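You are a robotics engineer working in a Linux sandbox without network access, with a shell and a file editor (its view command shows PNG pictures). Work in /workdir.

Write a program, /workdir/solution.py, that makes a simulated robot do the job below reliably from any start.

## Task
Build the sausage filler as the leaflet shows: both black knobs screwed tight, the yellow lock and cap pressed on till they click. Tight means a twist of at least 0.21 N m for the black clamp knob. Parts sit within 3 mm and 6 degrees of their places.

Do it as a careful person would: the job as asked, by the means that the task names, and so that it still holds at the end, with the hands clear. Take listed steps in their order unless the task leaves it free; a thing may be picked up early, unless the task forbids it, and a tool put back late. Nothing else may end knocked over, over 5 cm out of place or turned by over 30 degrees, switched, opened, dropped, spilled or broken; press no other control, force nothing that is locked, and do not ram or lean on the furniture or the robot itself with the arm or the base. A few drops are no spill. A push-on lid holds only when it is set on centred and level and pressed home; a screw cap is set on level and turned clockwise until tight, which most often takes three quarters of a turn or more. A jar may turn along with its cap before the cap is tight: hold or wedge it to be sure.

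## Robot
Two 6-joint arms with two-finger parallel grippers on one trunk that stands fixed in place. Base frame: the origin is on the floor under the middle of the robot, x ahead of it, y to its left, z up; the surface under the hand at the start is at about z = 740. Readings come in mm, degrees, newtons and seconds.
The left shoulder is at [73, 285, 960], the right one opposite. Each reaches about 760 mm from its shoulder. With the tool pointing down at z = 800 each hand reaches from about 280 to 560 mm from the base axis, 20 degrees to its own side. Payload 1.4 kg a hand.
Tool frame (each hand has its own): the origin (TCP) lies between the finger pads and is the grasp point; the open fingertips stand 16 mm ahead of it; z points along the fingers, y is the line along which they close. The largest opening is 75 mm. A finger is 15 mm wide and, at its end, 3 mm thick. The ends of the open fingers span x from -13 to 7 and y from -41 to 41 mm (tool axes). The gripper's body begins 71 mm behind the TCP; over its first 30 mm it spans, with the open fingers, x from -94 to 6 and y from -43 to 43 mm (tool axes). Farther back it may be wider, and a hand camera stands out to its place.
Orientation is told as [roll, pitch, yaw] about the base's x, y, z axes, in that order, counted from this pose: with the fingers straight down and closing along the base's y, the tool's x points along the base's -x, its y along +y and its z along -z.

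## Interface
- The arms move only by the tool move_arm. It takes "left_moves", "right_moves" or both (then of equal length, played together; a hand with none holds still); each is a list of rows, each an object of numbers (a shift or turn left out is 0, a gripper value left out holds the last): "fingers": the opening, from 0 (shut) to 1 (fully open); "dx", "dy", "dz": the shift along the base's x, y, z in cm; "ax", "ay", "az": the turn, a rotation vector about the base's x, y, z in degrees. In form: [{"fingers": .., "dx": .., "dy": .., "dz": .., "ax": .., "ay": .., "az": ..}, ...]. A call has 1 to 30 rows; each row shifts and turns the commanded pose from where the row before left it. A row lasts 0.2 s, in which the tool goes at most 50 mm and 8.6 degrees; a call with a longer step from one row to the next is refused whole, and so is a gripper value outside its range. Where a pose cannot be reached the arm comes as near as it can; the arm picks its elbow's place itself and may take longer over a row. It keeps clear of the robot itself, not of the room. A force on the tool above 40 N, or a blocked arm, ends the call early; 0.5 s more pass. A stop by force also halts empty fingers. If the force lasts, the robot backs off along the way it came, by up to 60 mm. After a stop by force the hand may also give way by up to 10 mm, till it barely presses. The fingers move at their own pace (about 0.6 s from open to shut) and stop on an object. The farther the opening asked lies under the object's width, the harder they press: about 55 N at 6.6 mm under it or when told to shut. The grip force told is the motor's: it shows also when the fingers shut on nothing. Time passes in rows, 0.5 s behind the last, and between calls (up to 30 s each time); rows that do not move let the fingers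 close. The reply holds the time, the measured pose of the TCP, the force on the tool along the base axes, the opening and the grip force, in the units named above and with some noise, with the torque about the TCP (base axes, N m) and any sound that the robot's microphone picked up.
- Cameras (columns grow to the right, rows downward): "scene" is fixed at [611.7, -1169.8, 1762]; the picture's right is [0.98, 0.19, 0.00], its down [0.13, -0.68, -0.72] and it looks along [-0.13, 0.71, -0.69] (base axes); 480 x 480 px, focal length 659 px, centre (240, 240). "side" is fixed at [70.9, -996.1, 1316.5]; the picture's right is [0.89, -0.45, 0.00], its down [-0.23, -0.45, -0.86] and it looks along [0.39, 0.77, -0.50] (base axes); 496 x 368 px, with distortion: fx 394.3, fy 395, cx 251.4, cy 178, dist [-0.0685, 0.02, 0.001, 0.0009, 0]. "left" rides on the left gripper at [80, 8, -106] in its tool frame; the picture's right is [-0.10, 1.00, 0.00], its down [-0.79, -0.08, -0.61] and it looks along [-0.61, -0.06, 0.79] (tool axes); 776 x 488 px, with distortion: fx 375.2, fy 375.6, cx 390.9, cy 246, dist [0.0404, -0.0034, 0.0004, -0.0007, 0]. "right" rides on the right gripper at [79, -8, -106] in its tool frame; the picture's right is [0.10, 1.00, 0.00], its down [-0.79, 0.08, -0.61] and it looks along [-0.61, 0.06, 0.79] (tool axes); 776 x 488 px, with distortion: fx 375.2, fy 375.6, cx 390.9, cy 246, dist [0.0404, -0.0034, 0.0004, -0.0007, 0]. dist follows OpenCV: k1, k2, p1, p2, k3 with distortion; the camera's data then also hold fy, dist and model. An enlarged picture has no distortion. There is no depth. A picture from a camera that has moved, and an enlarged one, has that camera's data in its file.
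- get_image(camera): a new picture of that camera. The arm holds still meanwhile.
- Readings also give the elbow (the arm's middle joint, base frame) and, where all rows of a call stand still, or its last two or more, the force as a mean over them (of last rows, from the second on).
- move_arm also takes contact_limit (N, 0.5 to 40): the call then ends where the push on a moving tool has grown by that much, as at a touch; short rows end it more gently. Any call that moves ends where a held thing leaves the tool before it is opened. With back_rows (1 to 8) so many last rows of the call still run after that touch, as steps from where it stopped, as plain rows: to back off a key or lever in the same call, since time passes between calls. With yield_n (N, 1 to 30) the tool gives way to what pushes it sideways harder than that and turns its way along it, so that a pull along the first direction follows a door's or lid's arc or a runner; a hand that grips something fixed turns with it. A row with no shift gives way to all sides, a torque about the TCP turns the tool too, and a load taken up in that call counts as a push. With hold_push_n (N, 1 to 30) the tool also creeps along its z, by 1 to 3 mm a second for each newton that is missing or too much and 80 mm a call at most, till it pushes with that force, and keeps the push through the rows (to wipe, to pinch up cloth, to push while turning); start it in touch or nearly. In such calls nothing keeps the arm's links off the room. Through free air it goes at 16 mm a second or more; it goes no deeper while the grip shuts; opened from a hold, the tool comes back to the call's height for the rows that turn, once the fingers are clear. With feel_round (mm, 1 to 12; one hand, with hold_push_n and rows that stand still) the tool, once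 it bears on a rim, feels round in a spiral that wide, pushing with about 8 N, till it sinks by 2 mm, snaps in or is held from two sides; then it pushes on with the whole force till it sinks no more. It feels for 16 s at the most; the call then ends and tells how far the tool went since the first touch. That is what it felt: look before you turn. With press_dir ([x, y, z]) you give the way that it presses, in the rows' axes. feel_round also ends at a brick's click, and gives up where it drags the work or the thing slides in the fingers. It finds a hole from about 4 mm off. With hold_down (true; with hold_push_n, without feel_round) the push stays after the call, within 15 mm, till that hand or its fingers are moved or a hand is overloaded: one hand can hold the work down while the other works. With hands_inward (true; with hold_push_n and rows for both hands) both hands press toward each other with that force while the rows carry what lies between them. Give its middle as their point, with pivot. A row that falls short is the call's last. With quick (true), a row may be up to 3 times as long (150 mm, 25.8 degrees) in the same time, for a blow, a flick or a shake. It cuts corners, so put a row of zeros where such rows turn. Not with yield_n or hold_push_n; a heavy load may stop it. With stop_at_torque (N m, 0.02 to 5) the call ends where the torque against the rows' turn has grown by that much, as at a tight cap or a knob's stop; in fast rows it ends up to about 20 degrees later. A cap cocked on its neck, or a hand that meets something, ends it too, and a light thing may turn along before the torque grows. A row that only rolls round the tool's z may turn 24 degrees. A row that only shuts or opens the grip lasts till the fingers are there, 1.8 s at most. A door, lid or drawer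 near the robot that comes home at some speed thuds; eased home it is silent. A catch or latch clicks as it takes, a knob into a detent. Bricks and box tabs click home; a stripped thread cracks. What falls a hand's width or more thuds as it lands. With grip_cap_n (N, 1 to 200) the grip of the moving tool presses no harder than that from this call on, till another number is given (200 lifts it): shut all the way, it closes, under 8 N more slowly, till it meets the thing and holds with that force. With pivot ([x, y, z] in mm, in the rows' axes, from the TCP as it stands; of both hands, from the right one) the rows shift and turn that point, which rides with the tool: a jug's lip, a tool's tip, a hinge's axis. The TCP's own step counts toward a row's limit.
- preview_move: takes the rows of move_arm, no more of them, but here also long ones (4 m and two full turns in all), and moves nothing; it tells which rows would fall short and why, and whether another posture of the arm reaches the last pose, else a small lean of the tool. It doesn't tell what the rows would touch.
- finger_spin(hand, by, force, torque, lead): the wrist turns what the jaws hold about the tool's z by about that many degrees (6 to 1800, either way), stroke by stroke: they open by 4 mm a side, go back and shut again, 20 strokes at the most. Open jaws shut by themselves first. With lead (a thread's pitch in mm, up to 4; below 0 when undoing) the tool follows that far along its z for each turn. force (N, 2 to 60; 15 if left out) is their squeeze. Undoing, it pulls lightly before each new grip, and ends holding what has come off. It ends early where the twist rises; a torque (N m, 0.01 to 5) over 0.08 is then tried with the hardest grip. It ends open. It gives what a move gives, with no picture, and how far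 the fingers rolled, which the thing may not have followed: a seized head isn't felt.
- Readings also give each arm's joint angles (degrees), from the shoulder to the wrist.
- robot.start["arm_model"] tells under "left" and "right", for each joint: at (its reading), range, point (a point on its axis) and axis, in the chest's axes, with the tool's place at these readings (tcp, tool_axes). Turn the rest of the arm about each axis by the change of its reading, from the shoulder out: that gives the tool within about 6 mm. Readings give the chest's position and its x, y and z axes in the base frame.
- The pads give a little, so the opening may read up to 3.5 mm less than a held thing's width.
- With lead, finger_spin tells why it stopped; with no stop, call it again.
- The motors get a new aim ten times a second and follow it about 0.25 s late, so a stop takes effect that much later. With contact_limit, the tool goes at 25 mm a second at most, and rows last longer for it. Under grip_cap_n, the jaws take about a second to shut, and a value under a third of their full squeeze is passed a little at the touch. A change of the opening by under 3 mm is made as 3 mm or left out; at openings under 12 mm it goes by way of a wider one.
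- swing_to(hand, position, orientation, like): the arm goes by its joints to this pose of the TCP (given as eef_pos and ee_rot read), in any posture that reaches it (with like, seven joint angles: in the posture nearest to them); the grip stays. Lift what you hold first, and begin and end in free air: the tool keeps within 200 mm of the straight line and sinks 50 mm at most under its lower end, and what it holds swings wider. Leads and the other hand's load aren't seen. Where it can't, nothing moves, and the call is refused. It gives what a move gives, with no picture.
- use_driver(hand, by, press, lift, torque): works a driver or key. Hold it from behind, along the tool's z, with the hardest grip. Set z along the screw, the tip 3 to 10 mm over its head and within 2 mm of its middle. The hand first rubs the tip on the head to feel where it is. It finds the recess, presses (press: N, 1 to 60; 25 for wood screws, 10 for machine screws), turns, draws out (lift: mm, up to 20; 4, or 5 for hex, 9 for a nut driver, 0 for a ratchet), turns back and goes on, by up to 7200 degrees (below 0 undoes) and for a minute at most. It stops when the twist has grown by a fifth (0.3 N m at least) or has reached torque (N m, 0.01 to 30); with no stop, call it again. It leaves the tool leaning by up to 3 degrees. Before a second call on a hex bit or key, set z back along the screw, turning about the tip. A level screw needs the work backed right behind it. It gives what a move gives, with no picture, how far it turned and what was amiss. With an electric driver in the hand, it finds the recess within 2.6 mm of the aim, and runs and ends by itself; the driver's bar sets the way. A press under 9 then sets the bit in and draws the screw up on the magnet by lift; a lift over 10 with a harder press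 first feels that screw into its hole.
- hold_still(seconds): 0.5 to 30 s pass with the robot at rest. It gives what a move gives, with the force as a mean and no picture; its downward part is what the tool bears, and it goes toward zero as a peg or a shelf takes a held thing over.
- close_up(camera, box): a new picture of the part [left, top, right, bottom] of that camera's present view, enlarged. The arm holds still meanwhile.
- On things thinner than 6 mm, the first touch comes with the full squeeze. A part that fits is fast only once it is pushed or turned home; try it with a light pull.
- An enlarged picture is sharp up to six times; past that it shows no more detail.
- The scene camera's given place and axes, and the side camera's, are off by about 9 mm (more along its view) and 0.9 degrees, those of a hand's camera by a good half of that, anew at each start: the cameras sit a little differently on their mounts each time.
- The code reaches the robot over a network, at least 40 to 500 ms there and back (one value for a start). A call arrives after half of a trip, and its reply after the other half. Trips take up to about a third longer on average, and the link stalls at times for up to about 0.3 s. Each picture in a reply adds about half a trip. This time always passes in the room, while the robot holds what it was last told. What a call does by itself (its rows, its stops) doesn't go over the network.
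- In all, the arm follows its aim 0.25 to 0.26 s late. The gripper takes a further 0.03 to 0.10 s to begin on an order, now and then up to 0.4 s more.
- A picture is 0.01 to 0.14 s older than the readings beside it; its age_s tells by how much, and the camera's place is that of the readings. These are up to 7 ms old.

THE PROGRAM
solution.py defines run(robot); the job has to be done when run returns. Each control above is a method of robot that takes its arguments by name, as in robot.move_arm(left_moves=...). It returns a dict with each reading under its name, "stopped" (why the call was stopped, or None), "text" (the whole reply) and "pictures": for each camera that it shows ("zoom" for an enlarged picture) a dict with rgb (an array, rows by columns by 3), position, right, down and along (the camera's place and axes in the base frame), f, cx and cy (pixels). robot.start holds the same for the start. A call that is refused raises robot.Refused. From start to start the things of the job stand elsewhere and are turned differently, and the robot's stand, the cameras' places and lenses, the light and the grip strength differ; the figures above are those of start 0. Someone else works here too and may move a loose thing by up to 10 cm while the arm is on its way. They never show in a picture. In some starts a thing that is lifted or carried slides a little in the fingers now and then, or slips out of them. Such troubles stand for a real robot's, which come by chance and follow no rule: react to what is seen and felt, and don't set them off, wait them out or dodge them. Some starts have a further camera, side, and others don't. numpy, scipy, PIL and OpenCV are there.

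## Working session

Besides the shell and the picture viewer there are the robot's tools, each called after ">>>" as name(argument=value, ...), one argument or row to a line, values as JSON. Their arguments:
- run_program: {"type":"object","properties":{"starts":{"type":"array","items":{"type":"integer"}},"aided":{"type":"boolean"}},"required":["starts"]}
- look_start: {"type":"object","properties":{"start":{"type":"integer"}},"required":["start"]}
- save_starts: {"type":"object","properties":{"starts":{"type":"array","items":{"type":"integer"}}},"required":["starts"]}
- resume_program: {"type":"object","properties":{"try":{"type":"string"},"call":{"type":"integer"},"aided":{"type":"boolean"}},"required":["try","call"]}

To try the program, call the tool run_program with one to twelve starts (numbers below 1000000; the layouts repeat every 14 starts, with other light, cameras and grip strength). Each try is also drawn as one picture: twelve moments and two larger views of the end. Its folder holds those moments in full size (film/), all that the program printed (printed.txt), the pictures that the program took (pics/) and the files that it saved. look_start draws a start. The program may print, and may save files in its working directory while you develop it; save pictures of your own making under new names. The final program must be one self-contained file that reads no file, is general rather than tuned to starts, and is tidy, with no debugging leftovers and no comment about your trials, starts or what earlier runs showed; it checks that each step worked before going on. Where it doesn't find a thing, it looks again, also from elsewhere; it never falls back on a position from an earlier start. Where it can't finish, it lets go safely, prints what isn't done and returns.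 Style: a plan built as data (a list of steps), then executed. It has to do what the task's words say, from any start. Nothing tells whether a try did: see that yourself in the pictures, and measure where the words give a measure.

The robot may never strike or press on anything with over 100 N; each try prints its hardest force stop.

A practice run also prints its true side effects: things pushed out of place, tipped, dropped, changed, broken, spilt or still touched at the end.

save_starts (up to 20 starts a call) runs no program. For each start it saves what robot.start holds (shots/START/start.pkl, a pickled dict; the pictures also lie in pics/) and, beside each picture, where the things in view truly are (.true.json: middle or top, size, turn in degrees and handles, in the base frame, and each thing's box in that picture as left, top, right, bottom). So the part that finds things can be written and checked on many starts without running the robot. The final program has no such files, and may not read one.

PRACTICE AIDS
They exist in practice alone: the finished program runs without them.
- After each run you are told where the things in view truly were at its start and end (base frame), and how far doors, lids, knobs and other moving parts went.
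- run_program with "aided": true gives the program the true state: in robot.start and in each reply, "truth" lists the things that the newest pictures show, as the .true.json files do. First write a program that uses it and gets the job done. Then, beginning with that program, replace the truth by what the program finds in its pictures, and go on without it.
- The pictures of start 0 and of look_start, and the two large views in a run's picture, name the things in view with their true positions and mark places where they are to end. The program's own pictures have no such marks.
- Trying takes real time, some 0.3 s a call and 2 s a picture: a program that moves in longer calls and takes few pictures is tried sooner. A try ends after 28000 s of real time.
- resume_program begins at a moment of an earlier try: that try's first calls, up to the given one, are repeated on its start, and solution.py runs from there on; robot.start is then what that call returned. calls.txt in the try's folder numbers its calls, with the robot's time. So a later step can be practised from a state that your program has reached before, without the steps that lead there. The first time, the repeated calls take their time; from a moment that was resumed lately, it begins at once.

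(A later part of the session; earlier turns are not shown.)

```bash
cd /workdir && cat src/a_geometry.py src/b_shapes.py src/c_parts.py
```

```text
"""Builds the sausage filler of the leaflet with two arms, guided by the hand cameras.

Lengths are in mm and angles in degrees. A pose is a 4 x 4 matrix.
"""
import copy
import functools
import itertools
from dataclasses import dataclass

import cv2
import numpy as np
from scipy.optimize import least_squares
from scipy.sparse.csgraph import dijkstra
from scipy.spatial.transform import Rotation

cv2.setNumThreads(1)

TABLE = 740.0
UP = np.array([0.0, 0.0, 1.0])
FINGERS_DOWN = np.diag([-1.0, 1.0, -1.0, 1.0])
CHANCE = np.random.default_rng(0)


class Failed(Exception):
    """A step could not be done."""


# ---------------------------------------------------------------- poses

def pose(rotation=None, position=(0, 0, 0)):
    out = np.eye(4)
    if rotation is not None:
        out[:3, :3] = rotation
    out[:3, 3] = position
    return out


def shift(x=0.0, y=0.0, z=0.0):
    return pose(None, (x, y, z))


def turn(axis, angle):
    """The turn about the x, y or z axis."""
    i, j = {"x": (1, 2), "y": (2, 0), "z": (0, 1)}[axis]
    out = np.eye(4)
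    out[i, i] = out[j, j] = np.cos(np.radians(angle))
    out[j, i] = np.sin(np.radians(angle))
    out[i, j] = -out[j, i]
    return out


def inverse(a):
    return pose(a[:3, :3].T, -a[:3, :3].T @ a[:3, 3])


def carry(a, points):
    return np.asarray(points, float) @ a[:3, :3].T + a[:3, 3]


def nudged(a, step):
    """Pose a after a shift and a turn about its own origin, both in the outer axes."""
    spin = cv2.Rodrigues(np.radians(np.asarray(step[3:], float)))[0]
    return pose(spin @ a[:3, :3], a[:3, 3] + step[:3])


def between(a, b):
    """The step that takes pose a to pose b."""
    spin = Rotation.from_matrix(b[:3, :3] @ a[:3, :3].T).as_rotvec(degrees=True)
    return np.r_[b[:3, 3] - a[:3, 3], spin]


def norm(v):
    return float(np.linalg.norm(v))


def wrap(angle, period=360.0):
    return (angle + period / 2) % period - period / 2


def bearing(v):
    return float(np.degrees(np.arctan2(v[1], v[0])))


def lean(a):
    """How far the z axis of a pose is from the vertical."""
    return float(np.degrees(np.arccos(np.clip(a[2, 2], -1, 1))))


def hand_at(position, heading=0.0, tilt=0.0):
    """A tool pose with the camera looking along the heading and the fingers tilted that way."""
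    return shift(*position) @ turn("z", heading) @ turn("y", -tilt) @ FINGERS_DOWN
# ---------------------------------------------------------------- solids

def spaced(low, high, step=6.5):
    return np.linspace(low, high, int(np.ceil((high - low) / step)) + 1)


class Block:
    """A convex solid: a box, with corners cut off by further planes (normal, offset)."""

    def __init__(self, low, high, cuts=()):
        self.low, self.high = np.array(low, float), np.array(high, float)
        planes = [(*n, d) for n, d in zip(np.eye(3), self.high)]
        planes += [(*-n, -d) for n, d in zip(np.eye(3), self.low)]
        planes += [np.array(cut) / norm(cut[:3]) for cut in cuts]
        planes = np.array(planes, float)
        self.normals, self.offsets = planes[:, :3], planes[:, 3]

    def distance(self, points):
        return (points @ self.normals.T - self.offsets).max(-1)

    def skin(self, step=6.5):
        grid = np.stack(np.meshgrid(*map(spaced, self.low, self.high, [step] * 3)), -1).reshape(-1, 3)
        return grid[np.abs(self.distance(grid)) < 1e-6]

    def hides(self, eye, points):
        rate = (points - eye) @ self.normals.T
        rate[np.abs(rate) < 1e-9] = 1e-9
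        t = (self.offsets - self.normals @ eye) / rate
        enter = np.where(rate < 0, t, 0).max(1)
        leave = np.where(rate > 0, t, 1).min(1)
        return (leave - enter) * np.linalg.norm(points - eye, axis=1) > 0.6


class Tube:
    """A solid or hollow cylinder along z."""

    def __init__(self, radius, bottom, top, bore=0.0, at=(0, 0)):
        self.radius, self.bore, self.at = radius, bore, np.array(at, float)
        self.low = np.r_[self.at - radius, bottom]
        self.high = np.r_[self.at + radius, top]

    def distance(self, points):
        r = np.hypot(points[..., 0] - self.at[0], points[..., 1] - self.at[1])
        side = np.maximum(r - self.radius, self.bore - r) if self.bore else r - self.radius
        return np.maximum(side, np.maximum(self.low[2] - points[..., 2], points[..., 2] - self.high[2]))

    def skin(self):
        hoops = [(r, z) for r in spaced(self.bore, self.radius) for z in spaced(self.low[2], self.high[2])
                 if r in (self.radius, self.bore or None) or z in (self.low[2], self.high[2])]
        return np.vstack([circle(r, z, self.at, int(r) + 3)[:, :3] for r, z in hoops])

    def hides(self, eye, points):
        ray, start = points - eye, eye[:2] - self.at
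        a, b = (ray[:, :2] ** 2).sum(1) + 1e-9, ray[:, :2] @ start
        rise = np.where(np.abs(ray[:, 2]) < 1e-9, 1e-9, ray[:, 2])
        ends = np.sort([(self.low[2] - eye[2]) / rise, (self.high[2] - eye[2]) / rise], 0).clip(0, 1)

        def inside(radius):
            half = np.sqrt(np.maximum(b * b - a * (start @ start - radius ** 2), 0))
            return np.maximum(np.minimum((half - b) / a, ends[1]) - np.maximum((-half - b) / a, ends[0]), 0)

        return (inside(self.radius - 0.1) - inside(self.bore + 0.1)) * np.linalg.norm(ray, axis=1) > 0.6


def line(a, b, count=None, facing=(0, 0, 0)):
    """Points on a straight edge, each with the edge's direction and the side it shows to."""
    a, b = np.array(a, float), np.array(b, float)
    count = count or int(np.clip(norm(b - a) / 3, 4, 24))
    t = np.linspace(0.1, 0.9, count)[:, None]
    return np.c_[a + t * (b - a), np.tile(np.r_[(b - a) / norm(b - a), facing], (count, 1))]


def circle(radius, z, at=(0, 0), count=None):
    a = np.linspace(0, 2 * np.pi, count or int(np.clip(radius * 4, 24, 72)), endpoint=False)
    c, s = np.cos(a), np.sin(a)
    return np.c_[at[0] + radius * c, at[1] + radius * s, z + 0 * a, -s, c, np.zeros((len(a), 4))]


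def outline(corners):
    return np.vstack([line(a, b) for a, b in zip(corners, corners[1:] + corners[:1])])


def rectangle(x, y, z):
    return outline([(x, y, z), (-x, y, z), (-x, -y, z), (x, -y, z)])


def uprights(x, y, bottom, top):
    return np.vstack([line((a, b, bottom), (a, b, top)) for a in (x, -x) for b in (y, -y)])


def slab(x, y, bottom, top):
    return Block((-x, -y, bottom), (x, y, top))


class Shape:
    """Solids, sharp edges and round walls (x, y, bottom, top, lower radius, upper radius)."""

    def __init__(self, solids, edges=(), walls=()):
        self.solids, self.walls = solids, walls
        self.edges = np.vstack(edges) if len(edges) else np.zeros((0, 9))
        self.low = np.min([s.low for s in solids], 0)
        self.high = np.max([s.high for s in solids], 0)
        self.middle, self.reach = (self.low + self.high) / 2, norm(self.high - self.low) / 2

    def skin(self):
        points = np.vstack([s.skin() for s in self.solids])
        return np.random.default_rng(0).permutation(points[self.distance(points) > -0.5])

    def distance(self, points):
        return np.min([s.distance(points) for s in self.solids], 0)

    def hides(self, eye, points):
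        return np.any([s.hides(eye, points) for s in self.solids], 0)

    def contours(self, eye):
        """The sharp edges and the outlines of the round walls as seen from the eye."""
        found = [self.edges[((eye - self.edges[:, :3]) * self.edges[:, 6:]).sum(1) >= 0]]
        for x, y, bottom, top, lower, upper in self.walls:
            away = eye[:2] - (x, y)
            slope = (upper - lower) / (top - bottom)
            ratio = (lower + slope * (eye[2] - bottom)) / max(norm(away), 1e-6)
            if abs(ratio) < 0.95:
                for a in np.arctan2(away[1], away[0]) + np.arccos(ratio) * np.array([1, -1]):
                    c, s = np.cos(a), np.sin(a)
                    found.append(line((x + lower * c, y + lower * s, bottom), (x + upper * c, y + upper * s, top)))
        return np.vstack(found)


class Body:
    """A shape or a camera at a pose; slack is how far (mm, degrees) a fit may move it."""

    def __init__(self, shape, at, slack=None):
        self.shape, self.at, self.slack = shape, at, slack

    def distance(self, points):
        return self.shape.distance(carry(inverse(self.at), points))

    def gaps(self, points):
        """The distances of points, taken as 90 where they are plainly greater."""
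        gaps = np.full(len(points), 90.0)
        corners = carry(self.at, list(itertools.product(*zip(self.shape.low, self.shape.high))))
        near = np.flatnonzero(np.abs(points[:, 0] - corners[:, 0].mean()) < np.ptp(corners[:, 0]) / 2 + 75)
        near = near[((points[near] > corners.min(0) - 75) & (points[near] < corners.max(0) + 75)).all(1)]
        if len(near):
            gaps[near] = self.distance(points[near])
        return gaps

    def hides(self, eye, points):
        back = inverse(self.at)
        return self.shape.hides(carry(back, eye), carry(back, points))

    @property
    def middle(self):
        return carry(self.at, self.shape.middle)

    @property
    def skin(self):
        return carry(self.at, self.shape.skin)


class Group(Shape):
    """Bodies that move as one shape."""

    def __init__(self, members):
        self.solids = members
        self.middle, self.reach = members[0].middle, members[0].shape.reach + 50

    def contours(self, eye):
        found = [(body.shape.contours(carry(inverse(body.at), eye)), body.at) for body in self.solids]
        return np.vstack([np.c_[carry(at, edges[:, :3]), edges[:, 3:6] @ at[:3, :3].T] for edges, at in found])


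# ---------------------------------------------------------------- the things

ROD_X, ROD_RADIUS, ROD_TOP = 72.1, 3.95, 203.0
CUP_FLOOR, CUP_TOP, SOCKET_TOP = 55.1, 67.0, 59.6
SLOT_BACK, SLOT_FRONT = -56.1, -61.8


def mirrored(side, low, high):
    xs = sorted((side * low[0], side * high[0]))
    return Block((xs[0], *low[1:]), (xs[1], *high[1:]))


def base_shape(rough=False):
    """The base about its cup's axis, the socket towards -y. The rough one has only the edges that red borders on."""
    solids = [Block((-94.3, -69.3, 5), (94.3, 59.3, 11.4)), Tube(51, 12, CUP_FLOOR), Tube(51, CUP_FLOOR, 65, 45.8),
              Tube(51, 65, CUP_TOP, 47.5), Block((-25.8, SLOT_BACK, 12), (25.8, -44, SOCKET_TOP))]
    edges = [circle(51.05, CUP_TOP), circle(47.5, CUP_TOP), circle(13.8, CUP_FLOOR, count=36),
             line((-18.6, SLOT_BACK, SOCKET_TOP), (18.6, SLOT_BACK, SOCKET_TOP), 10)]
    walls = [(0, 0, 15, 60, 51.05, 51.05)]
    for s in (1, -1):
        solids += [mirrored(s, (18.6, -65.9, 12), (25.8, SLOT_BACK, SOCKET_TOP)),
                   mirrored(s, (12, -65.9, 12), (18.6, SLOT_FRONT, SOCKET_TOP)),
                   Tube(ROD_RADIUS, 12, ROD_TOP - 1, at=(s * ROD_X, 0)),
                   Tube(7.6, 12, 19, at=(s * ROD_X, 0)), Tube(7.6, 164, 171, at=(s * ROD_X, 0))]
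        edges += [line((s * x, -65.9, 15), (s * x, -65.9, 50), 10) for x in (25.85, 11.95)]
        corners = [(11.95, -65.9), (11.95, SLOT_FRONT), (18.6, SLOT_FRONT), (18.6, SLOT_BACK)]
        edges += [line((s * a[0], a[1], SOCKET_TOP), (s * b[0], b[1], SOCKET_TOP)) for a, b in zip(corners, corners[1:])]
        edges.append(circle(2.9, ROD_TOP, (s * ROD_X, 0), 16))
        walls += [(s * ROD_X, 0, 25, 160, ROD_RADIUS, ROD_RADIUS), (s * ROD_X, 0, 175, 202, ROD_RADIUS, ROD_RADIUS)]
    corners = [(-1, -1), (1, -1), (1, 1), (-1, 1)]
    for a, b in zip(corners, corners[1:] + corners[:1]):
        inward = -np.r_[np.add(a, b), 0]
        edges += [line((94.5 * a[0], 64.5 * a[1] - 5.05, z), (94.5 * b[0], 64.5 * b[1] - 5.05, z), 24, facing)
                  for z, facing in ((11.5, inward), (5.0, -inward))]
    return Shape(solids, edges[2:3] + edges[-8:]) if rough else Shape(solids, edges, walls)


def finger_shape():
    """One finger in the tool's axes, its pad on y = 0, as the hand's camera sees its outline."""
    outer = [(6.05, 3.09, 15), (6.4, 7.64, -11.36), (6.96, 25.3, -54.36)]
    lower = [(5.04, 0.07, 16), (-4.76, 0.07, 16), (-17.28, 0.07, 2.03), (-38.97, 1.5, -22.06)]
    edges = [line(a, b, 14) for a, b in zip(outer, outer[1:])] + [line((6.05, 0.3, 16), (6.05, 2, 16))]
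    edges += [line(a, b, 10, (0, -1, 0)) for a, b in zip(lower, lower[1:])]
    return Shape([Block((0, 3, -40), (1, 4, -39))], edges)


def nozzle_shape():
    """The nozzle along z from the back of its flange; y points up."""
    edges = [circle(8.15, 90), circle(6.1, 90)] + [line((x, 17.4, 0), (x, 17.4, 4.8)) for x in (-17.7, 17.7)]
    edges += [rectangle(17.7, 17.3, z) for z in (0, 4.8)]
    solids = [slab(17.5, 17.1, 0.2, 4.6), Tube(10.4, 4.6, 22), Tube(9.2, 22, 46), Tube(8, 46, 90)]
    return Shape(solids, edges, [(0, 0, 4.8, 18, 10.55, 10.55), (0, 0, 18, 73, 10.55, 8.15), (0, 0, 73, 90, 8.15, 8.15)])


def lock_shape():
    edges = [rectangle(20, 6.45, 0), rectangle(20, 6.45, 18.05), rectangle(18, 4.45, 20.05), uprights(20, 6.45, 0, 18),
             rectangle(17.65, 2.5, -6.05), rectangle(16.65, 1.5, -7.05), uprights(17.65, 2.5, -6, 0)]
    return Shape([slab(19.8, 6.25, 0.2, 18), slab(18, 4.45, 18, 19.9), slab(17.45, 2.3, -6.1, 0.2)], edges)


def ring_shape(radius, bore, top, bottom=0.0):
    edges = [circle(r, z) for r in (radius, bore) for z in (bottom, top)]
    walls = [(0, 0, bottom, top, radius, radius)] if top - bottom > 8 else []
    return Shape([Tube(radius - 0.1, bottom, top, bore + 0.1)], edges, walls)


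def barrel_shape():
    edges = [circle(45.05, 108.9), circle(44.3, 110.1), circle(41.95, 110.1), circle(45.05, 1)]
    return Shape([Tube(44.9, 0, 109, 42.05), Tube(44.2, 109, 110, 42.05)], edges, [(0, 0, 3, 107, 45.05, 45.05)])


def piston_shape():
    solids = [Tube(41, 0, 15), Tube(12.2, 15, 24.2), Tube(6.2, 24, 153), slab(4.25, 4.25, 153, 168), Tube(3.3, 168, 178.5)]
    edges = [circle(41.1, 15), circle(41.1, 1.5), circle(12.4, 24.3, count=24), circle(2.4, 179.2, count=12),
             rectangle(4.46, 4.46, 167.9), rectangle(3.46, 3.46, 168.9), uprights(4.46, 4.46, 154, 167.9)]
    return Shape(solids, edges, [(0, 0, 27, 150, 6.65, 6.65), (0, 0, 169, 178, 3.45, 3.45)])


def bridge_shape():
    edges = [rectangle(88, 21.9, 0), rectangle(88, 21.9, 9.6), uprights(88, 21.9, 0, 9.6), circle(7.64, 9.6)]
    return Shape([slab(87.9, 21.8, 0, 9.5)], edges + [circle(4.67, 9.6, (x, 0)) for x in (-ROD_X, ROD_X)])


def wheel_shape():
    solids = [Tube(44.3, 0, 12, 35.5), Tube(42.3, 12, 13.9, 35.5), slab(10.7, 10.7, 0, 13.7),
              slab(35.5, 3.3, 2, 7.2), slab(3.3, 35.5, 2, 7.2)]
    edges = [circle(r, z, count=48) for r, z in ((44.4, 2), (44.4, 11.9), (42.4, 14), (35.4, 14), (35.4, 0.3))]
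    edges += [rectangle(10.8, 10.8, 13.8), rectangle(4.92, 4.92, 13.8)]
    for angle, y in itertools.product((0, 90, 180, 270), (-3.4, 3.4)):
        edges.append(line(*carry(turn("z", angle), [(10.8, y, 7.3), (35.4, y, 7.3)])))
    return Shape(solids, edges)


BASE, ROUGH_BASE, FINGER = base_shape(), base_shape(True), finger_shape()
SEAL_BOARD = Shape([slab(50, 50, 0, 8)] + [Block((-50, y - 3, 8), (50, y + 3, 13.8)) for y in (-25, 25)],
                   [rectangle(50, 50, 8)] + [line((-50, y, 14), (50, y, 14)) for y in (-28, -22, 22, 28)])
BRIDGE_REST = Shape([slab(75, 28, 0, 8)] + [Block((x - 3, -28, 8), (x + 3, 28, 15.8)) for x in (-48, 48)])
LEAFLET = Shape([Block((0, -210, 0), (195, 210, 265), [(-2, 0, 1, 0)])])
BLADE = Shape([Block((-60, -0.6, -11), (7.2, 9, 16.8), [(0, 1, 0.172, 6.5), (-1, 0, 0.92, 20.2)]),
               Block((-96, -0.6, -75), (7.2, 27, -11), [(0, 1, 0.41, 3.9), (-1, 0, 0.92, 20.2)])])
PALM = Shape([Block((-96, -46, -130), (9, 46, -62))])
HOUSING = Shape([Block((-99, -49, -108), (12, 49, -66)), Block((-84, -40, -225), (-4, 40, -108)),
                 Block((-4, -16, -130), (66, 16, -96)), Block((64, -25, -132), (104, 25, -91))])
STAND = Shape([Block((120, -465, 828), (166, 465, 897))])
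PAD = np.array([(6.2, -60), (6.2, 16), (-4.8, 16), (-74.7, -60)])


# ---------------------------------------------------------------- ways to hold them

@dataclass
class Grip:
    """The tool's pose on a part, the fingers' gap on it and on the way to it; a rough grip only moves it about."""
    tool: np.ndarray
    width: float
    opening: float
    cost: float = 0.0
    rough: bool = False


def pinch(point, heading, tilt, depth):
    """The tool's pose with the point in the middle of the pads and the fingertips that far below it."""
    corners = carry(hand_at((0, 0, 0), 0, tilt), np.c_[PAD[:, 0], np.zeros(4), PAD[:, 1]])
    low = int(corners[:, 2].argmin())
    level = corners[low, 2] + depth
    sides = [np.interp(level, side[:, 2], side[:, 0]) for side in (corners[low::-1], corners[low:])]
    return shift(*point) @ turn("z", heading) @ hand_at((-np.mean(sides), 0, -level), 0, tilt)


TILTS = (-24, -12, 0, 10, 18, 26, 34, 41, 47)


def pinches(points, headings, depth, width, opening, cost=0.0, rough=False, frame=np.eye(4), tilts=TILTS):
    return [Grip(frame @ pinch(point, heading, tilt, depth), width, opening, cost + (abs(tilt - 8) / 35) ** 2, rough)
            for point, heading, tilt in itertools.product(points, headings, tilts)]


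def nozzle_grips():
    grips = []
    for along, roll in itertools.product((19, 27, 36, 46), (0, -15, 15, -30, 30)):
        frame = turn("z", roll) @ turn("x", -90) @ turn("z", -90)
        grips += pinches([(along, 0, 0)], (0, 180), 10.5, 20, 38, abs(along - 24) / 40 + abs(roll) / 25, frame=frame)
    return grips


def lock_grips():
    lying, tilts = turn("x", -90), (-31, -26, -15, 0, 15, 28, 36, 42, 47)
    ends = pinches([(0, -11, 0)], (90, -90), 5.6, 40, 56, frame=lying, tilts=tilts)
    return ends + pinches([(0, -6.5, 0)], (0, 180), 5.6, 27, 44, 0.5, True, lying)


def bridge_grips():
    grips = pinches([(x, 0, 5) for x in (0, -15, 15)], (0,), 6.5, 44, 62)
    for skew in (14, 22, 30, 36):
        grips += pinches([(0, 0, 5)], (skew, -skew), 5, 44 / np.cos(np.radians(skew)), 75, skew / 12, True)
    return grips


def spins(count):
    return np.array([turn("z", angle) for angle in np.arange(count) * 360 / count])


@dataclass(eq=False)
class Kind:
    """A kind of part: how it looks, how it lies on the table, which turns leave it the same, how to hold it."""
    name: str
    shape: Shape
    hue: str
    lying: np.ndarray
    yaws: np.ndarray
    symmetry: np.ndarray
    grips: list
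    weight: float
    count: int = 1
    perch: float = 0.0

    @property
    def centre(self):
        return self.shape.skin.mean(0)


ROUND, FLAT = spins(24), np.eye(4)
NOZZLE = Kind("nozzle", nozzle_shape(), "white", shift(0, 42, 18.1) @ turn("x", 96.6), spins(30), spins(1),
              nozzle_grips(), 0.3)
LOCK = Kind("yellow lock", lock_shape(), "yellow", shift(0, 6.5, 6.45) @ turn("x", 90), spins(24), spins(2),
            lock_grips(), 0.1)
RING = Kind("blue ring", ring_shape(45.05, 28.05, 4), "blue", FLAT, spins(1), ROUND,
            pinches([(0, 0, 2)], (0,), 5.5, 46, 24), 0.2, perch=14)
BARREL = Kind("barrel", barrel_shape(), "white", FLAT, spins(1), ROUND,
              pinches([(0, 43.5, 101), (0, -43.5, 101)], (0,), 10, 3, 24), 2.0)
PISTON = Kind("piston", piston_shape(), "white", FLAT, spins(1), spins(4),
              pinches([(0, 0, 128)], range(0, 90, 15), 14, 13, 56, tilts=TILTS[3:] + (54,)), 2.0)
BRIDGE = Kind("red bridge", bridge_shape(), "red", FLAT, spins(48)[:24], spins(2), bridge_grips(), 1.0,
              perch=16)
WASHER = Kind("washer", ring_shape(12, 4.45, 3.9), "white", FLAT, spins(1), ROUND,
              pinches([(0, 0, 2.2)], (0,), 2.2, 24, 38), 0.0, 2)
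KNOB = Kind("black knob", ring_shape(15.05, 4.28, 16.9, 4.1), "black", FLAT, spins(1), ROUND,
            pinches([(0, 0, 10.5)], (0,), 7.5, 30, 46), 0.2, 2)
WHEEL = Kind("hand wheel", wheel_shape(), "black", FLAT, spins(24)[:6], spins(4),
             pinches([(0, 0, 11.3)], (0,), 3.6, 21.6, 36)
             + [Grip(turn("z", 45) @ grip.tool, 9, 24, grip.cost + 1.5)
                for grip in pinches([(0, 40, 8), (0, -40, 8)], (0,), 6, 9, 24)], 0.6)
CAP = Kind("yellow cap", Shape([Tube(8.9, 0, 15)], [circle(9, 0), circle(9, 15)], [(0, 0, 0, 15, 9, 9)]), "yellow",
           FLAT, spins(1), ROUND, pinches([(0, 0, 9)], (0,), 6.5, 18, 34), 0.0)
KINDS = (BRIDGE, RING, WHEEL, BARREL, PISTON, LOCK, KNOB, CAP, NOZZLE, WASHER)
```

```bash
cd /workdir && cat src/d_vision.py src/e_arm.py
```

```text
# ---------------------------------------------------------------- pictures and model fitting

def camera_pose(picture):
    axes = np.array([picture["right"], picture["down"], picture["along"]], float).T
    u, _, vt = np.linalg.svd(axes)
    return pose(u @ vt, picture["position"])


class View:
    """One picture without distortion, and the camera that took it."""

    def __init__(self, picture, camera):
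        self.camera = camera
        self.focal = np.array([picture["f"], picture.get("fy", picture["f"])], float)
        self.centre = np.array([picture["cx"], picture["cy"]], float) - 0.5
        rgb = np.ascontiguousarray(picture["rgb"], np.uint8)
        self.size = np.array(rgb.shape[1::-1])
        self.clear = np.ones(rgb.shape[:2], bool)
        if picture.get("dist") is not None:
            maps = cv2.initUndistortRectifyMap(self.lens, np.array(picture["dist"], float), None, self.lens,
                                               rgb.shape[1::-1], cv2.CV_32FC1)
            rgb = cv2.remap(rgb, *maps, cv2.INTER_LINEAR, borderMode=cv2.BORDER_REPLICATE)
            self.clear = cv2.remap(self.clear.astype(np.uint8), *maps, cv2.INTER_NEAREST) > 0
        self.tone = cv2.GaussianBlur(np.log(rgb.astype(np.float32) + 25), (0, 0), 0.8)
        few = self.tone[::8, ::8].reshape(-1, 3)
        plain = (np.ptp(few, axis=1) < 0.4) & (few.mean(1) > 4.55)
        self.grey = np.median(few[plain], 0) if plain.sum() > 50 else np.full(3, 5.0, np.float32)

    @property
    def lens(self):
        return np.array([[self.focal[0], 0, self.centre[0]], [0, self.focal[1], self.centre[1]], [0, 0, 1]])

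    def screen(self, bodies):
        """Marks the pixels that these bodies, the camera's own hand, take up."""
        pixels = np.stack(np.meshgrid(*(np.arange(1.5, n, 4) for n in self.size)), -1)
        far = self.eye + 400 * self.rays(pixels.reshape(-1, 2))
        hidden = np.any([body.hides(self.eye, far) for body in bodies], 0).reshape(pixels.shape[:2])
        hidden = cv2.dilate(hidden.astype(np.uint8), np.ones((3, 3)))
        self.clear &= cv2.resize(hidden, self.clear.shape[::-1], interpolation=cv2.INTER_NEAREST) == 0

    @property
    def eye(self):
        return self.camera.at[:3, 3]

    def project(self, points):
        """Pixels and depths of points."""
        local = carry(inverse(self.camera.at), points)
        depth = np.maximum(local[..., 2], 1e-3)
        return local[..., :2] / depth[..., None] * self.focal + self.centre, depth

    def rays(self, pixels):
        flat = (np.asarray(pixels, float) - self.centre) / self.focal
        return np.concatenate([flat, np.ones_like(flat[..., :1])], -1) @ self.camera.at[:3, :3].T

    def covers(self, pixels, border=3):
        inside = ((pixels >= border) & (pixels <= self.size - 1 - border)).all(-1)
        cells = np.where(inside[..., None], pixels, 0).astype(int)
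        return inside & self.clear[cells[..., 1], cells[..., 0]]

    def sees(self, points, bodies=()):
        pixels, depth = self.project(points)
        seen = self.covers(pixels) & (depth > 20)
        for body in bodies:
            if seen.any() and self.looks_past(body, points[seen]):
                seen[seen] = ~body.hides(self.eye, points[seen])
        return seen

    def looks_past(self, body, points):
        rays, offset = points - self.eye, body.middle - self.eye
        t = np.clip(rays @ offset / (rays ** 2).sum(1), 0, 1)
        return (np.linalg.norm(t[:, None] * rays - offset, axis=1) < body.shape.reach).any()


def sample(image, pixels):
    pixels = pixels.astype(np.float32)
    return cv2.remap(image, pixels[..., 0], pixels[..., 1], cv2.INTER_LINEAR, borderMode=cv2.BORDER_REPLICATE)


class Trace:
    """The edges of one body that one view shows, and the picture's edges near them."""

    def __init__(self, view, body, bodies):
        self.view, self.body = view, body
        contours = body.shape.contours(carry(inverse(body.at), view.eye))
        self.total = len(contours)
        self.contours = contours[view.sees(carry(body.at, contours[:, :3]), bodies)]

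    def project(self):
        """Points in space, their pixels and depths, and the edges' normals in the picture."""
        points = carry(self.body.at, self.contours[:, :3])
        pixels, depth = self.view.project(points)
        along = self.view.project(points + 0.1 * self.contours[:, 3:6] @ self.body.at[:3, :3].T)[0] - pixels
        along /= np.linalg.norm(along, axis=1, keepdims=True) + 1e-9
        return points, pixels, depth, np.c_[-along[:, 1], along[:, 0]]

    def search(self, reach):
        """Finds the strongest few edges within reach (mm) across each point."""
        _, pixels, depth, normals = self.project()
        self.scale = self.view.focal[0] / depth
        span = int(np.clip(reach * np.median(self.scale), 2, 60)) + 2
        strip = pixels[:, None] + np.arange(-span, span + 1)[None, :, None] * normals[:, None]
        beside = normals[:, None, ::-1] * (1.5, -1.5)
        tone = sum(sample(self.view.tone, strip + k * beside) for k in (-1, 0, 1)) / 3
        slope = np.linalg.norm(tone[:, 2:] - tone[:, :-2], axis=2) / 2
        slope *= self.view.covers(strip[:, 1:-1], 2)
        before, here, after = slope[:, :-2], slope[:, 1:-1], slope[:, 2:]
        peaks = np.where((here > before) & (here >= after) & (here > 0.012), here, 0)
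        best = np.argsort(-peaks, axis=1)[:, :4]
        before, here, after, self.strength = (np.take_along_axis(a, best, 1) for a in (before, here, after, peaks))
        offset = best - span + 2 + 0.5 * (after - before) / np.maximum(2 * here - before - after, 1e-6)
        self.found = pixels[:, None] + offset[..., None] * normals[:, None]

    def misfit(self, width):
        """For each point: its miss (mm), the miss's rate with a shift of the point, and its weight."""
        points, pixels, depth, normals = self.project()
        miss = ((self.found - pixels[:, None]) * normals[:, None]).sum(2) / self.scale[:, None]
        width = np.maximum(width, 0.8 / self.scale)[:, None]
        merit = np.minimum(self.strength, 0.15) ** 0.7 * np.exp(-0.5 * (miss / width) ** 2)
        best = merit.argmax(1)[:, None]
        miss, strength = (np.take_along_axis(a, best, 1)[:, 0] for a in (miss, self.strength))
        weight = np.minimum(strength / 0.04, 1) * np.maximum(1 - (miss / (2.5 * width[:, 0])) ** 2, 0) ** 2
        flat = (pixels - self.view.centre) / self.view.focal
        rate = np.c_[normals, -(normals * flat).sum(1)] @ self.view.camera.at[:3, :3].T
        return points, miss, rate, weight


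def fit(views, bodies, others=(), reaches=(3, 1.5, 0.7)):
    """Moves the bodies and cameras that have slack till the bodies' edges lie on the pictures'.

    Gives for each body the share of its edges in view that were found, and how many those are.
    """
    free = [b for b in dict.fromkeys([*bodies, *(v.camera for v in views)]) if b.slack is not None]
    starts = [b.at for b in free]
    stiffness = np.concatenate([1 / np.array(b.slack, float) ** 2 for b in free] or [np.zeros(0)])
    traces = []
    for reach in reaches:
        traces = [Trace(view, body, (*bodies, *others)) for view in views for body in bodies]
        traces = [trace for trace in traces if len(trace.contours) > 3]
        for trace in traces:
            trace.search(reach)
        for width in (0.6 * reach, 0.4 * reach, 0.3 * reach) if free else ():
            lhs = np.diag(stiffness)
            rhs = stiffness * np.concatenate([between(b.at, start) for b, start in zip(free, starts)])
            for trace in traces:
                points, miss, rate, weight = trace.misfit(width)
                rows = np.zeros((len(miss), 6 * len(free)))
                for mover, sign in ((trace.body, 1), (trace.view.camera, -1)):
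                    if mover in free:
                        k = 6 * free.index(mover)
                        rows[:, k:k + 6] = sign * np.c_[rate, np.radians(np.cross(points - mover.at[:3, 3], rate))]
                weight *= 30 / (30 + len(miss)) / ((0.4 * width) ** 2 + (0.7 / trace.scale) ** 2 + 0.15 ** 2)
                lhs += rows.T @ (weight[:, None] * rows)
                rhs += rows.T @ (weight * miss)
            for body, step in zip(free, np.linalg.solve(lhs, rhs).reshape(-1, 6)):
                body.at = nudged(body.at, step)
    support = []
    for body in bodies:
        weights = [trace.misfit(0.3)[3] for trace in traces if trace.body is body]
        weights = np.concatenate(weights) if weights else np.zeros(0)
        support.append((float(weights.sum() / max(len(weights), 1)), len(weights)))
    return support


def slide(view, body, others, reach, step=None):
    """The shifts across the line of sight that best lay the body's edges on the picture's, best first."""
    trace = Trace(view, body, (body, *others))
    if len(trace.contours) < 8:
        return [np.zeros(3)]
    _, pixels, depth, normals = trace.project()
    scale = view.focal[0] / np.median(depth)
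    step = step or max(reach / 16, 1 / scale)
    soft = cv2.GaussianBlur(view.tone, (0, 0), max(0.5 * step * scale, 0.5))
    slopes = np.dstack([cv2.Sobel(soft, -1, 1, 0), cv2.Sobel(soft, -1, 0, 1)]) * np.float32(step * scale / 8)
    ticks = np.arange(-int(reach / step), int(reach / step) + 1) * step
    grid = np.stack(np.meshgrid(ticks, ticks), -1)
    every = slice(None, None, len(pixels) // 200 + 1)
    spots = pixels[every] + grid.reshape(-1, 1, 2) * scale
    normals = normals[every].astype(np.float32)
    across, down = sample(slopes[..., :3], spots), sample(slopes[..., 3:], spots)
    right = np.linalg.norm(across * normals[:, :1] + down * normals[:, 1:], axis=2)
    wrong = np.linalg.norm(down * normals[:, :1] - across * normals[:, 1:], axis=2)
    score = (np.sqrt(np.clip(right - wrong, 0, 0.25)) * view.covers(spots)).mean(1).reshape(grid.shape[:2])
    score = score.astype(np.float32)
    peaks = np.argwhere(score == cv2.dilate(score, np.ones((3, 3))))
    peaks = sorted(peaks.tolist(), key=lambda at: -score[at[0], at[1]])[:4]
    return [view.camera.at[:3, :2] @ grid[row, column] for row, column in peaks]



def hue_mask(view, hue):
    """Which pixels have that colour, with the table's grey taken as neutral."""
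    red, green, blue = cv2.split(np.log((np.exp(view.tone) - 17) / (np.exp(view.grey) - 17)))
    warm, mellow = red - green, green - blue
    tint = np.maximum(np.abs(warm), np.abs(mellow))
    tests = {"red": lambda: (warm > 0.75) & (warm > 3 * mellow),
             "blue": lambda: warm + mellow < -0.4,
             "yellow": lambda: mellow - 1.2 * warm > 0.32,
             "wood": lambda: (mellow > 0.18) & (warm > 0.25 * mellow) & (warm < 0.9 * mellow),
             "black": lambda: (tint < 0.25) & (green < -0.65),
             "white": lambda: (tint < 0.2) & (green > -0.6),
             "grey": lambda: (tint < 0.15) & (green > -0.9)}
    return view.clear & tests[hue]()


def from_above(view, image, level, corner, size, step):
    """A picture laid flat on a level: columns run along x, rows along y."""
    ground = np.array([[step, 0, corner[0]], [0, step, corner[1]], [0, 0, level], [0, 0, 1]], float)
    return cv2.warpPerspective(image, view.lens @ inverse(view.camera.at)[:3] @ ground, tuple(size),
                               flags=cv2.INTER_LINEAR | cv2.WARP_INVERSE_MAP)


def scan(view, shape, mask, stances, spot, reach, step):
    """Slides a shape, in each of its stances, over the table round a spot. Gives (score, pose) of the best fits."""
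    level = np.median(carry(stances[0], shape.contours(np.array([0, 0, 1e3]))[:, :3])[:, 2])
    half, rim = int(reach / step), int(1.5 * shape.reach / step) + 4
    ground = (level, np.subtract(spot, (half + rim) * step), (2 * (half + rim) + 1,) * 2, step)
    mask = from_above(view, mask, *ground)
    if mask.sum() * step ** 2 < 60:
        return []
    tone = cv2.GaussianBlur(from_above(view, view.tone, *ground), (0, 0), 0.6)
    across, down = cv2.Sobel(tone, -1, 1, 0) / 8, cv2.Sobel(tone, -1, 0, 1) / 8
    field = np.dstack([(across ** 2 - down ** 2).sum(2), 2 * (across * down).sum(2)])
    inside = cv2.erode(from_above(view, view.clear.astype(np.uint8), *ground), np.ones((5, 5)))
    field *= (cv2.dilate(mask, np.ones((3, 3))) * inside / (np.linalg.norm(field, axis=2) + 0.03 ** 2))[..., None]
    field = cv2.GaussianBlur(field, (0, 0), 0.7)
    found = []
    for stance in stances:
        at = shift(*spot) @ stance
        eye = carry(inverse(at), view.eye)
        contours = shape.contours(eye)
        contours = contours[~shape.hides(eye, contours[:, :3])]
        points = carry(at, np.stack([contours[:, :3], contours[:, :3] + 0.1 * contours[:, 3:6]]))
        flat = view.eye + (points - view.eye) * ((level - view.eye[2]) / (points[..., 2:] - view.eye[2]))
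        angle = 2 * np.arctan2(*(flat[1] - flat[0]).T[1::-1])
        cells = np.rint((flat[0, :, :2] - spot) / step).astype(int) + rim
        keep = ((cells >= 0) & (cells <= 2 * rim)).all(1)
        stencil = np.zeros((2 * rim + 1, 2 * rim + 1, 2), np.float32)
        np.add.at(stencil, (cells[keep, 1], cells[keep, 0]), -np.c_[np.cos(angle), np.sin(angle)][keep])
        score = cv2.matchTemplate(field, stencil, cv2.TM_CCORR) / max(keep.sum(), 20)
        for row, column in np.argwhere((score == cv2.dilate(score, np.ones((9, 9)))) & (score > 0.12)):
            found.append((float(score[row, column]), shift((column - half) * step, (row - half) * step) @ at))
    return sorted(found, key=lambda item: -item[0])


# ---------------------------------------------------------------- the arms

SHOULDER = np.array([60.0, 300.0, 960.0])
REACH_OUT, UPPER_ARM, FOREARM, WRIST, ELBOW_BEND = 20.0, 264.0, 252.2, 74.1, 13.76
TOOL = np.array([44.0, 0.0, 166.2])
LOWEST = np.array([-148.0, -88.0, 2.0, -88.0, 2.0, -118.0])
HIGHEST = np.array([173.0, 118.0, 175.0, 88.0, 178.0, 118.0])
PLAY = np.array([0.3, 1.0, 0.7, 0.62, 0.68, 0.52])
STIFFNESS = np.array([40.0, 45.0, 55.0, 10.0, 10.0, 9.0])
BACKLASH = np.array([0.16, 0.07, 0.02, 0.02, 0.05, 0.06])
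OTHER_FINGER = np.diag([1.0, -1.0, 1.0, 1.0])
WIDEST = 75.0


def turns(axis, angles):
    i, j = ((1, 2), (2, 0), (0, 1))[axis]
    angles = np.radians(angles)
    out = np.zeros(np.shape(angles) + (3, 3))
    out[..., axis, axis] = 1
    out[..., i, i] = out[..., j, j] = np.cos(angles)
    out[..., j, i] = np.sin(angles)
    out[..., i, j] = -out[..., j, i]
    return out


def chain(side, joints):
    """The tool's poses, and the places of the shoulder, the elbow, the two wrist joints and the wrist's motor."""
    q = np.moveaxis(np.asarray(joints, float), -1, 0)
    swing = turns(2, -side * q[0])
    shoulder = SHOULDER * (1, side, 1) + REACH_OUT * swing[..., 0]
    elbow = shoulder + UPPER_ARM * (swing @ turns(1, q[1]))[..., 2]
    wrist = elbow + FOREARM * (swing @ turns(1, q[1] + q[2] - ELBOW_BEND))[..., 2]
    pitch = swing @ turns(1, q[1] + q[2] + q[3])
    knuckle = wrist + WRIST * pitch[..., 2]
    tool = np.zeros(q.shape[1:] + (4, 4))
    tool[..., :3, :3] = pitch @ turns(0, side * (90 - q[4])) @ turns(2, -side * q[5])
    tool[..., :3, 3] = knuckle + tool[..., :3, :3] @ TOOL
    tool[..., 3, 3] = 1
    return tool, np.stack([shoulder, elbow, wrist, knuckle, knuckle - 58 * pitch[..., 0]], -2)


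def solve(side, tools):
    """The joint angles that give the tool's poses; NaN where they are out of reach."""
    tools = np.asarray(tools, float)
    knuckle = tools[..., :3, 3] - tools[..., :3, :3] @ TOOL - SHOULDER * (1, side, 1)
    swing = np.degrees(np.arctan2(knuckle[..., 1], knuckle[..., 0]))
    rest = turns(2, -swing) @ tools[..., :3, :3]
    pitch = np.degrees(np.arctan2(rest[..., 0, 2], rest[..., 2, 2])) % 360
    rest = turns(1, -pitch) @ rest
    sway = np.degrees(np.arctan2(-rest[..., 1, 2], rest[..., 2, 2]))
    spin = np.degrees(np.arctan2(-rest[..., 0, 1], rest[..., 0, 0]))
    out = np.hypot(knuckle[..., 0], knuckle[..., 1]) - REACH_OUT - WRIST * np.sin(np.radians(pitch))
    up = knuckle[..., 2] - WRIST * np.cos(np.radians(pitch))
    cosine = (out ** 2 + up ** 2 - UPPER_ARM ** 2 - FOREARM ** 2) / (2 * UPPER_ARM * FOREARM)
    bend = np.arccos(np.where(np.abs(cosine) <= 1, cosine, np.nan))
    lift = np.degrees(np.arctan2(out, up) - np.arctan2(FOREARM * np.sin(bend), UPPER_ARM + FOREARM * np.cos(bend)))
    elbow = np.degrees(bend) + ELBOW_BEND
    return np.stack([-side * swing, lift, elbow, pitch - lift - elbow, 90 - side * sway, -side * spin], -1)


def headroom(joints):
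    """How many degrees the joints keep from their limits and from a stretched elbow."""
    lowest = np.maximum(LOWEST, (-80, -88, ELBOW_BEND + 8, -88, 12, -118))
    highest = np.minimum(HIGHEST, (100, 118, 175, 88, 168, 118))
    return np.nan_to_num(np.minimum(joints - lowest, highest - joints).min(-1), nan=-90)


def hand_points():
    """Points of one finger, its pad on y = 0, and of the rest of the hand, in the tool's axes."""
    finger = [(x, y, z) for z in spaced(-62, 16)
              for x in spaced(np.interp(z, (-52, -41, 16), (-96, -59, -5)), 6.5, 8)
              for y in (0, np.interp(z, (-54, -11, 15), (25.5, 7.7, 3.1)))]
    return np.array(finger), np.vstack([solid.skin(14) for solid in HOUSING.solids])


FINGER_POINTS, HOUSING_POINTS = hand_points()


def hand_skin(opening):
    finger = FINGER_POINTS + (0, opening / 2, 0)
    return np.vstack([finger, finger * (1, -1, 1), HOUSING_POINTS])


class Arm:
    """What is known of one arm. Its joints' readings are off by the offsets and lag their aim by sag and play."""

    def __init__(self, name, start):
        self.name, self.side = name, 1 if name == "left" else -1
        self.shoulder = SHOULDER * (1, self.side, 1)
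        self.offsets, self.root, self.sag = np.zeros(6), np.eye(4), np.zeros(6)
        self.held = self.grip = self.aim = self.push = None
        self.read(start, True)
        picture = start["pictures"][name]
        self.mount = self.seen_mount = self.told_mount = inverse(chain(self.side, self.reading)[0]) @ camera_pose(picture)
        self.lens = picture["f"], np.array([picture["cx"], picture["cy"]]), np.array(picture["rgb"].shape[1::-1], float)

    def read(self, reply, reset):
        rotation = Rotation.from_euler("xyz", reply[self.name + "_ee_rot"], degrees=True).as_matrix()
        self.reading = np.delete(np.array(reply[self.name + "_joint angles"], float), 2)
        self.opening = float(reply[self.name + "_gripper_width"])
        self.force = np.array(reply[self.name + "_force"], float)
        self.torque = np.array(reply[self.name + "_ft_torque"], float)
        self.locate(pose(rotation, reply[self.name + "_eef_pos"]) @ FINGERS_DOWN, reset)

    def locate(self, told_tool, reset=False):
        reading = solve(self.side, told_tool)
        if np.isfinite(reading).all():
            self.reading = reading
        if reset:
            self.aim, self.push = self.reading.copy(), np.zeros(6)
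        self.sensed = self.reading + BACKLASH * np.clip((self.reading - self.aim + self.push) / (0.7 * PLAY), -1, 1)
        if self.held is not None:
            self.held.at = self.tool @ self.grip

    def hold(self, part, at):
        """Takes the part to be in the fingers at that pose, turned about a round part's axis as before."""
        if part.kind.symmetry is ROUND:
            at = at @ turn("z", bearing((inverse(at) @ part.at)[:, 0]))
        self.held, self.grip, part.at = part, inverse(self.tool) @ at, at

    @property
    def joints(self):
        return self.sensed + self.offsets

    @property
    def tool(self):
        return self.tools(self.joints)

    def tools(self, joints):
        return self.root @ chain(self.side, joints)[0]

    def solve(self, tools):
        return solve(self.side, inverse(self.root) @ tools)

    def posture(self, swing, radius, tilt, twist=0.0, height=990.0):
        """The joints for a hand in the arm's own plane, turned about its axis by the twist."""
        spot = self.shoulder * (1, 1, 0) + carry(turn("z", swing), (radius, 0, height))
        return solve(self.side, hand_at(spot, swing, tilt) @ turn("z", -twist))

    def hand(self):
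        """The fingers and the palm as bodies."""
        tool, gap = self.tool, shift(0, self.opening / 2)
        return [Body(BLADE, tool @ gap), Body(BLADE, tool @ OTHER_FINGER @ gap), Body(PALM, tool)]

    def view(self, picture):
        view = View(picture, Body(None, self.tool @ self.mount))
        view.screen(self.hand())
        return view

    def rates(self, joints, point):
        """How a point given in the tool's axes moves with each joint, in mm a degree."""
        moved = self.tools(np.asarray(joints)[..., None, :] + np.vstack([np.zeros(6), 0.01 * np.eye(6)]))
        places = moved[..., :3, :3] @ point + moved[..., :3, 3]
        return (places[..., 1:, :] - places[..., :1, :]) / 0.01

    def give(self, joints, force, point=(0, 0, 0)):
        """How far the aim must lie beyond the joints for the tool to push with that force."""
        torques = (self.rates(joints, np.array(point, float)) @ np.asarray(force, float)[..., None])[..., 0]
        return torques * np.degrees(1) ** 2 / 1000 / STIFFNESS

    def aims(self, path, force=(0, 0, 0)):
        """The aims that draw the joints along a path in spite of their friction, their load and a force to exert."""
        pushes = self.give(path, force)
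        if self.held is not None:
            pushes += self.give(path, self.held.kind.weight * UP, carry(self.grip, self.held.kind.centre))
        pushes = self.push + np.minimum(np.arange(1, len(path) + 1) / min(len(path), 3), 1)[:, None] * (pushes - self.push)
        moves = np.diff(np.vstack([self.joints, path]), axis=0)
        lead, done, out = self.aim - self.push + self.offsets - self.joints, np.zeros(6), []
        lead = lead.clip(self.sag - 1.3 * PLAY - BACKLASH, self.sag + 1.3 * PLAY + BACKLASH)
        for joints, move in zip(path, moves):
            done = np.where(done * move < 0, 0, done) + move
            lead = np.where(np.abs(done) > 0.08, self.sag + np.sign(done) * (PLAY + BACKLASH), lead)
            out.append(joints - self.offsets + lead)
        self.driven, self.push = np.sign(done) * (np.abs(done) > 0.08), pushes[-1]
        return np.array(out) + pushes

    def learn(self):
        """Takes what the joints that were just driven through free air fell short by as their sag."""
        self.sag += 0.6 * np.abs(self.driven) * (self.aim - self.push - self.reading - self.sag - self.driven * PLAY)

    def rows(self, aims):
        """The rows that lead through these aims, split where a step would be too long."""
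        rows, tools = [], chain(self.side, np.vstack([self.aim, aims]))[0]
        for a, b in zip(tools, tools[1:]):
            step = between(a, b) * (0.1, 0.1, 0.1, 1, 1, 1)
            count = int(max(norm(step[:3]) / 4.9, norm(step[3:]) / 8.5)) + 1
            rows += [dict(zip(("dx", "dy", "dz", "ax", "ay", "az"), (step / count).tolist()))] * count
        return rows


def paced(side, paths, pace):
    """Spreads joint paths of equal length over rows, with a soft start and end; pace is in mm a row."""
    costs = []
    for arm_side, path in zip(side, paths):
        tools = chain(arm_side, path)[0]
        steps = np.array([between(a, b) for a, b in zip(tools, tools[1:])])
        costs += [np.linalg.norm(steps[:, :3], axis=1), 6.5 * np.linalg.norm(steps[:, 3:], axis=1),
                  5.0 * np.abs(np.diff(path, axis=0)).max(1)]
    covered = np.r_[0, np.cumsum(np.max(costs, 0) + 1e-9)]
    count = int(np.ceil(covered[-1] / pace))
    speeds = np.r_[0.35, 0.7, np.ones(count - 2), 0.7, 0.35] if count > 2 else np.ones(max(count, 1))
    marks = np.cumsum(speeds) / speeds.sum() * covered[-1]
    return [np.stack([np.interp(marks, covered, column) for column in path.T], 1) for path in paths]


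def joined(*corners):
    """A fine path through joint angles."""
    parts = [np.linspace(a, b, int(np.abs(b - a).max() / 2) + 2)[1:] for a, b in zip(corners, corners[1:])]
    return np.vstack([corners[0], *parts])
```

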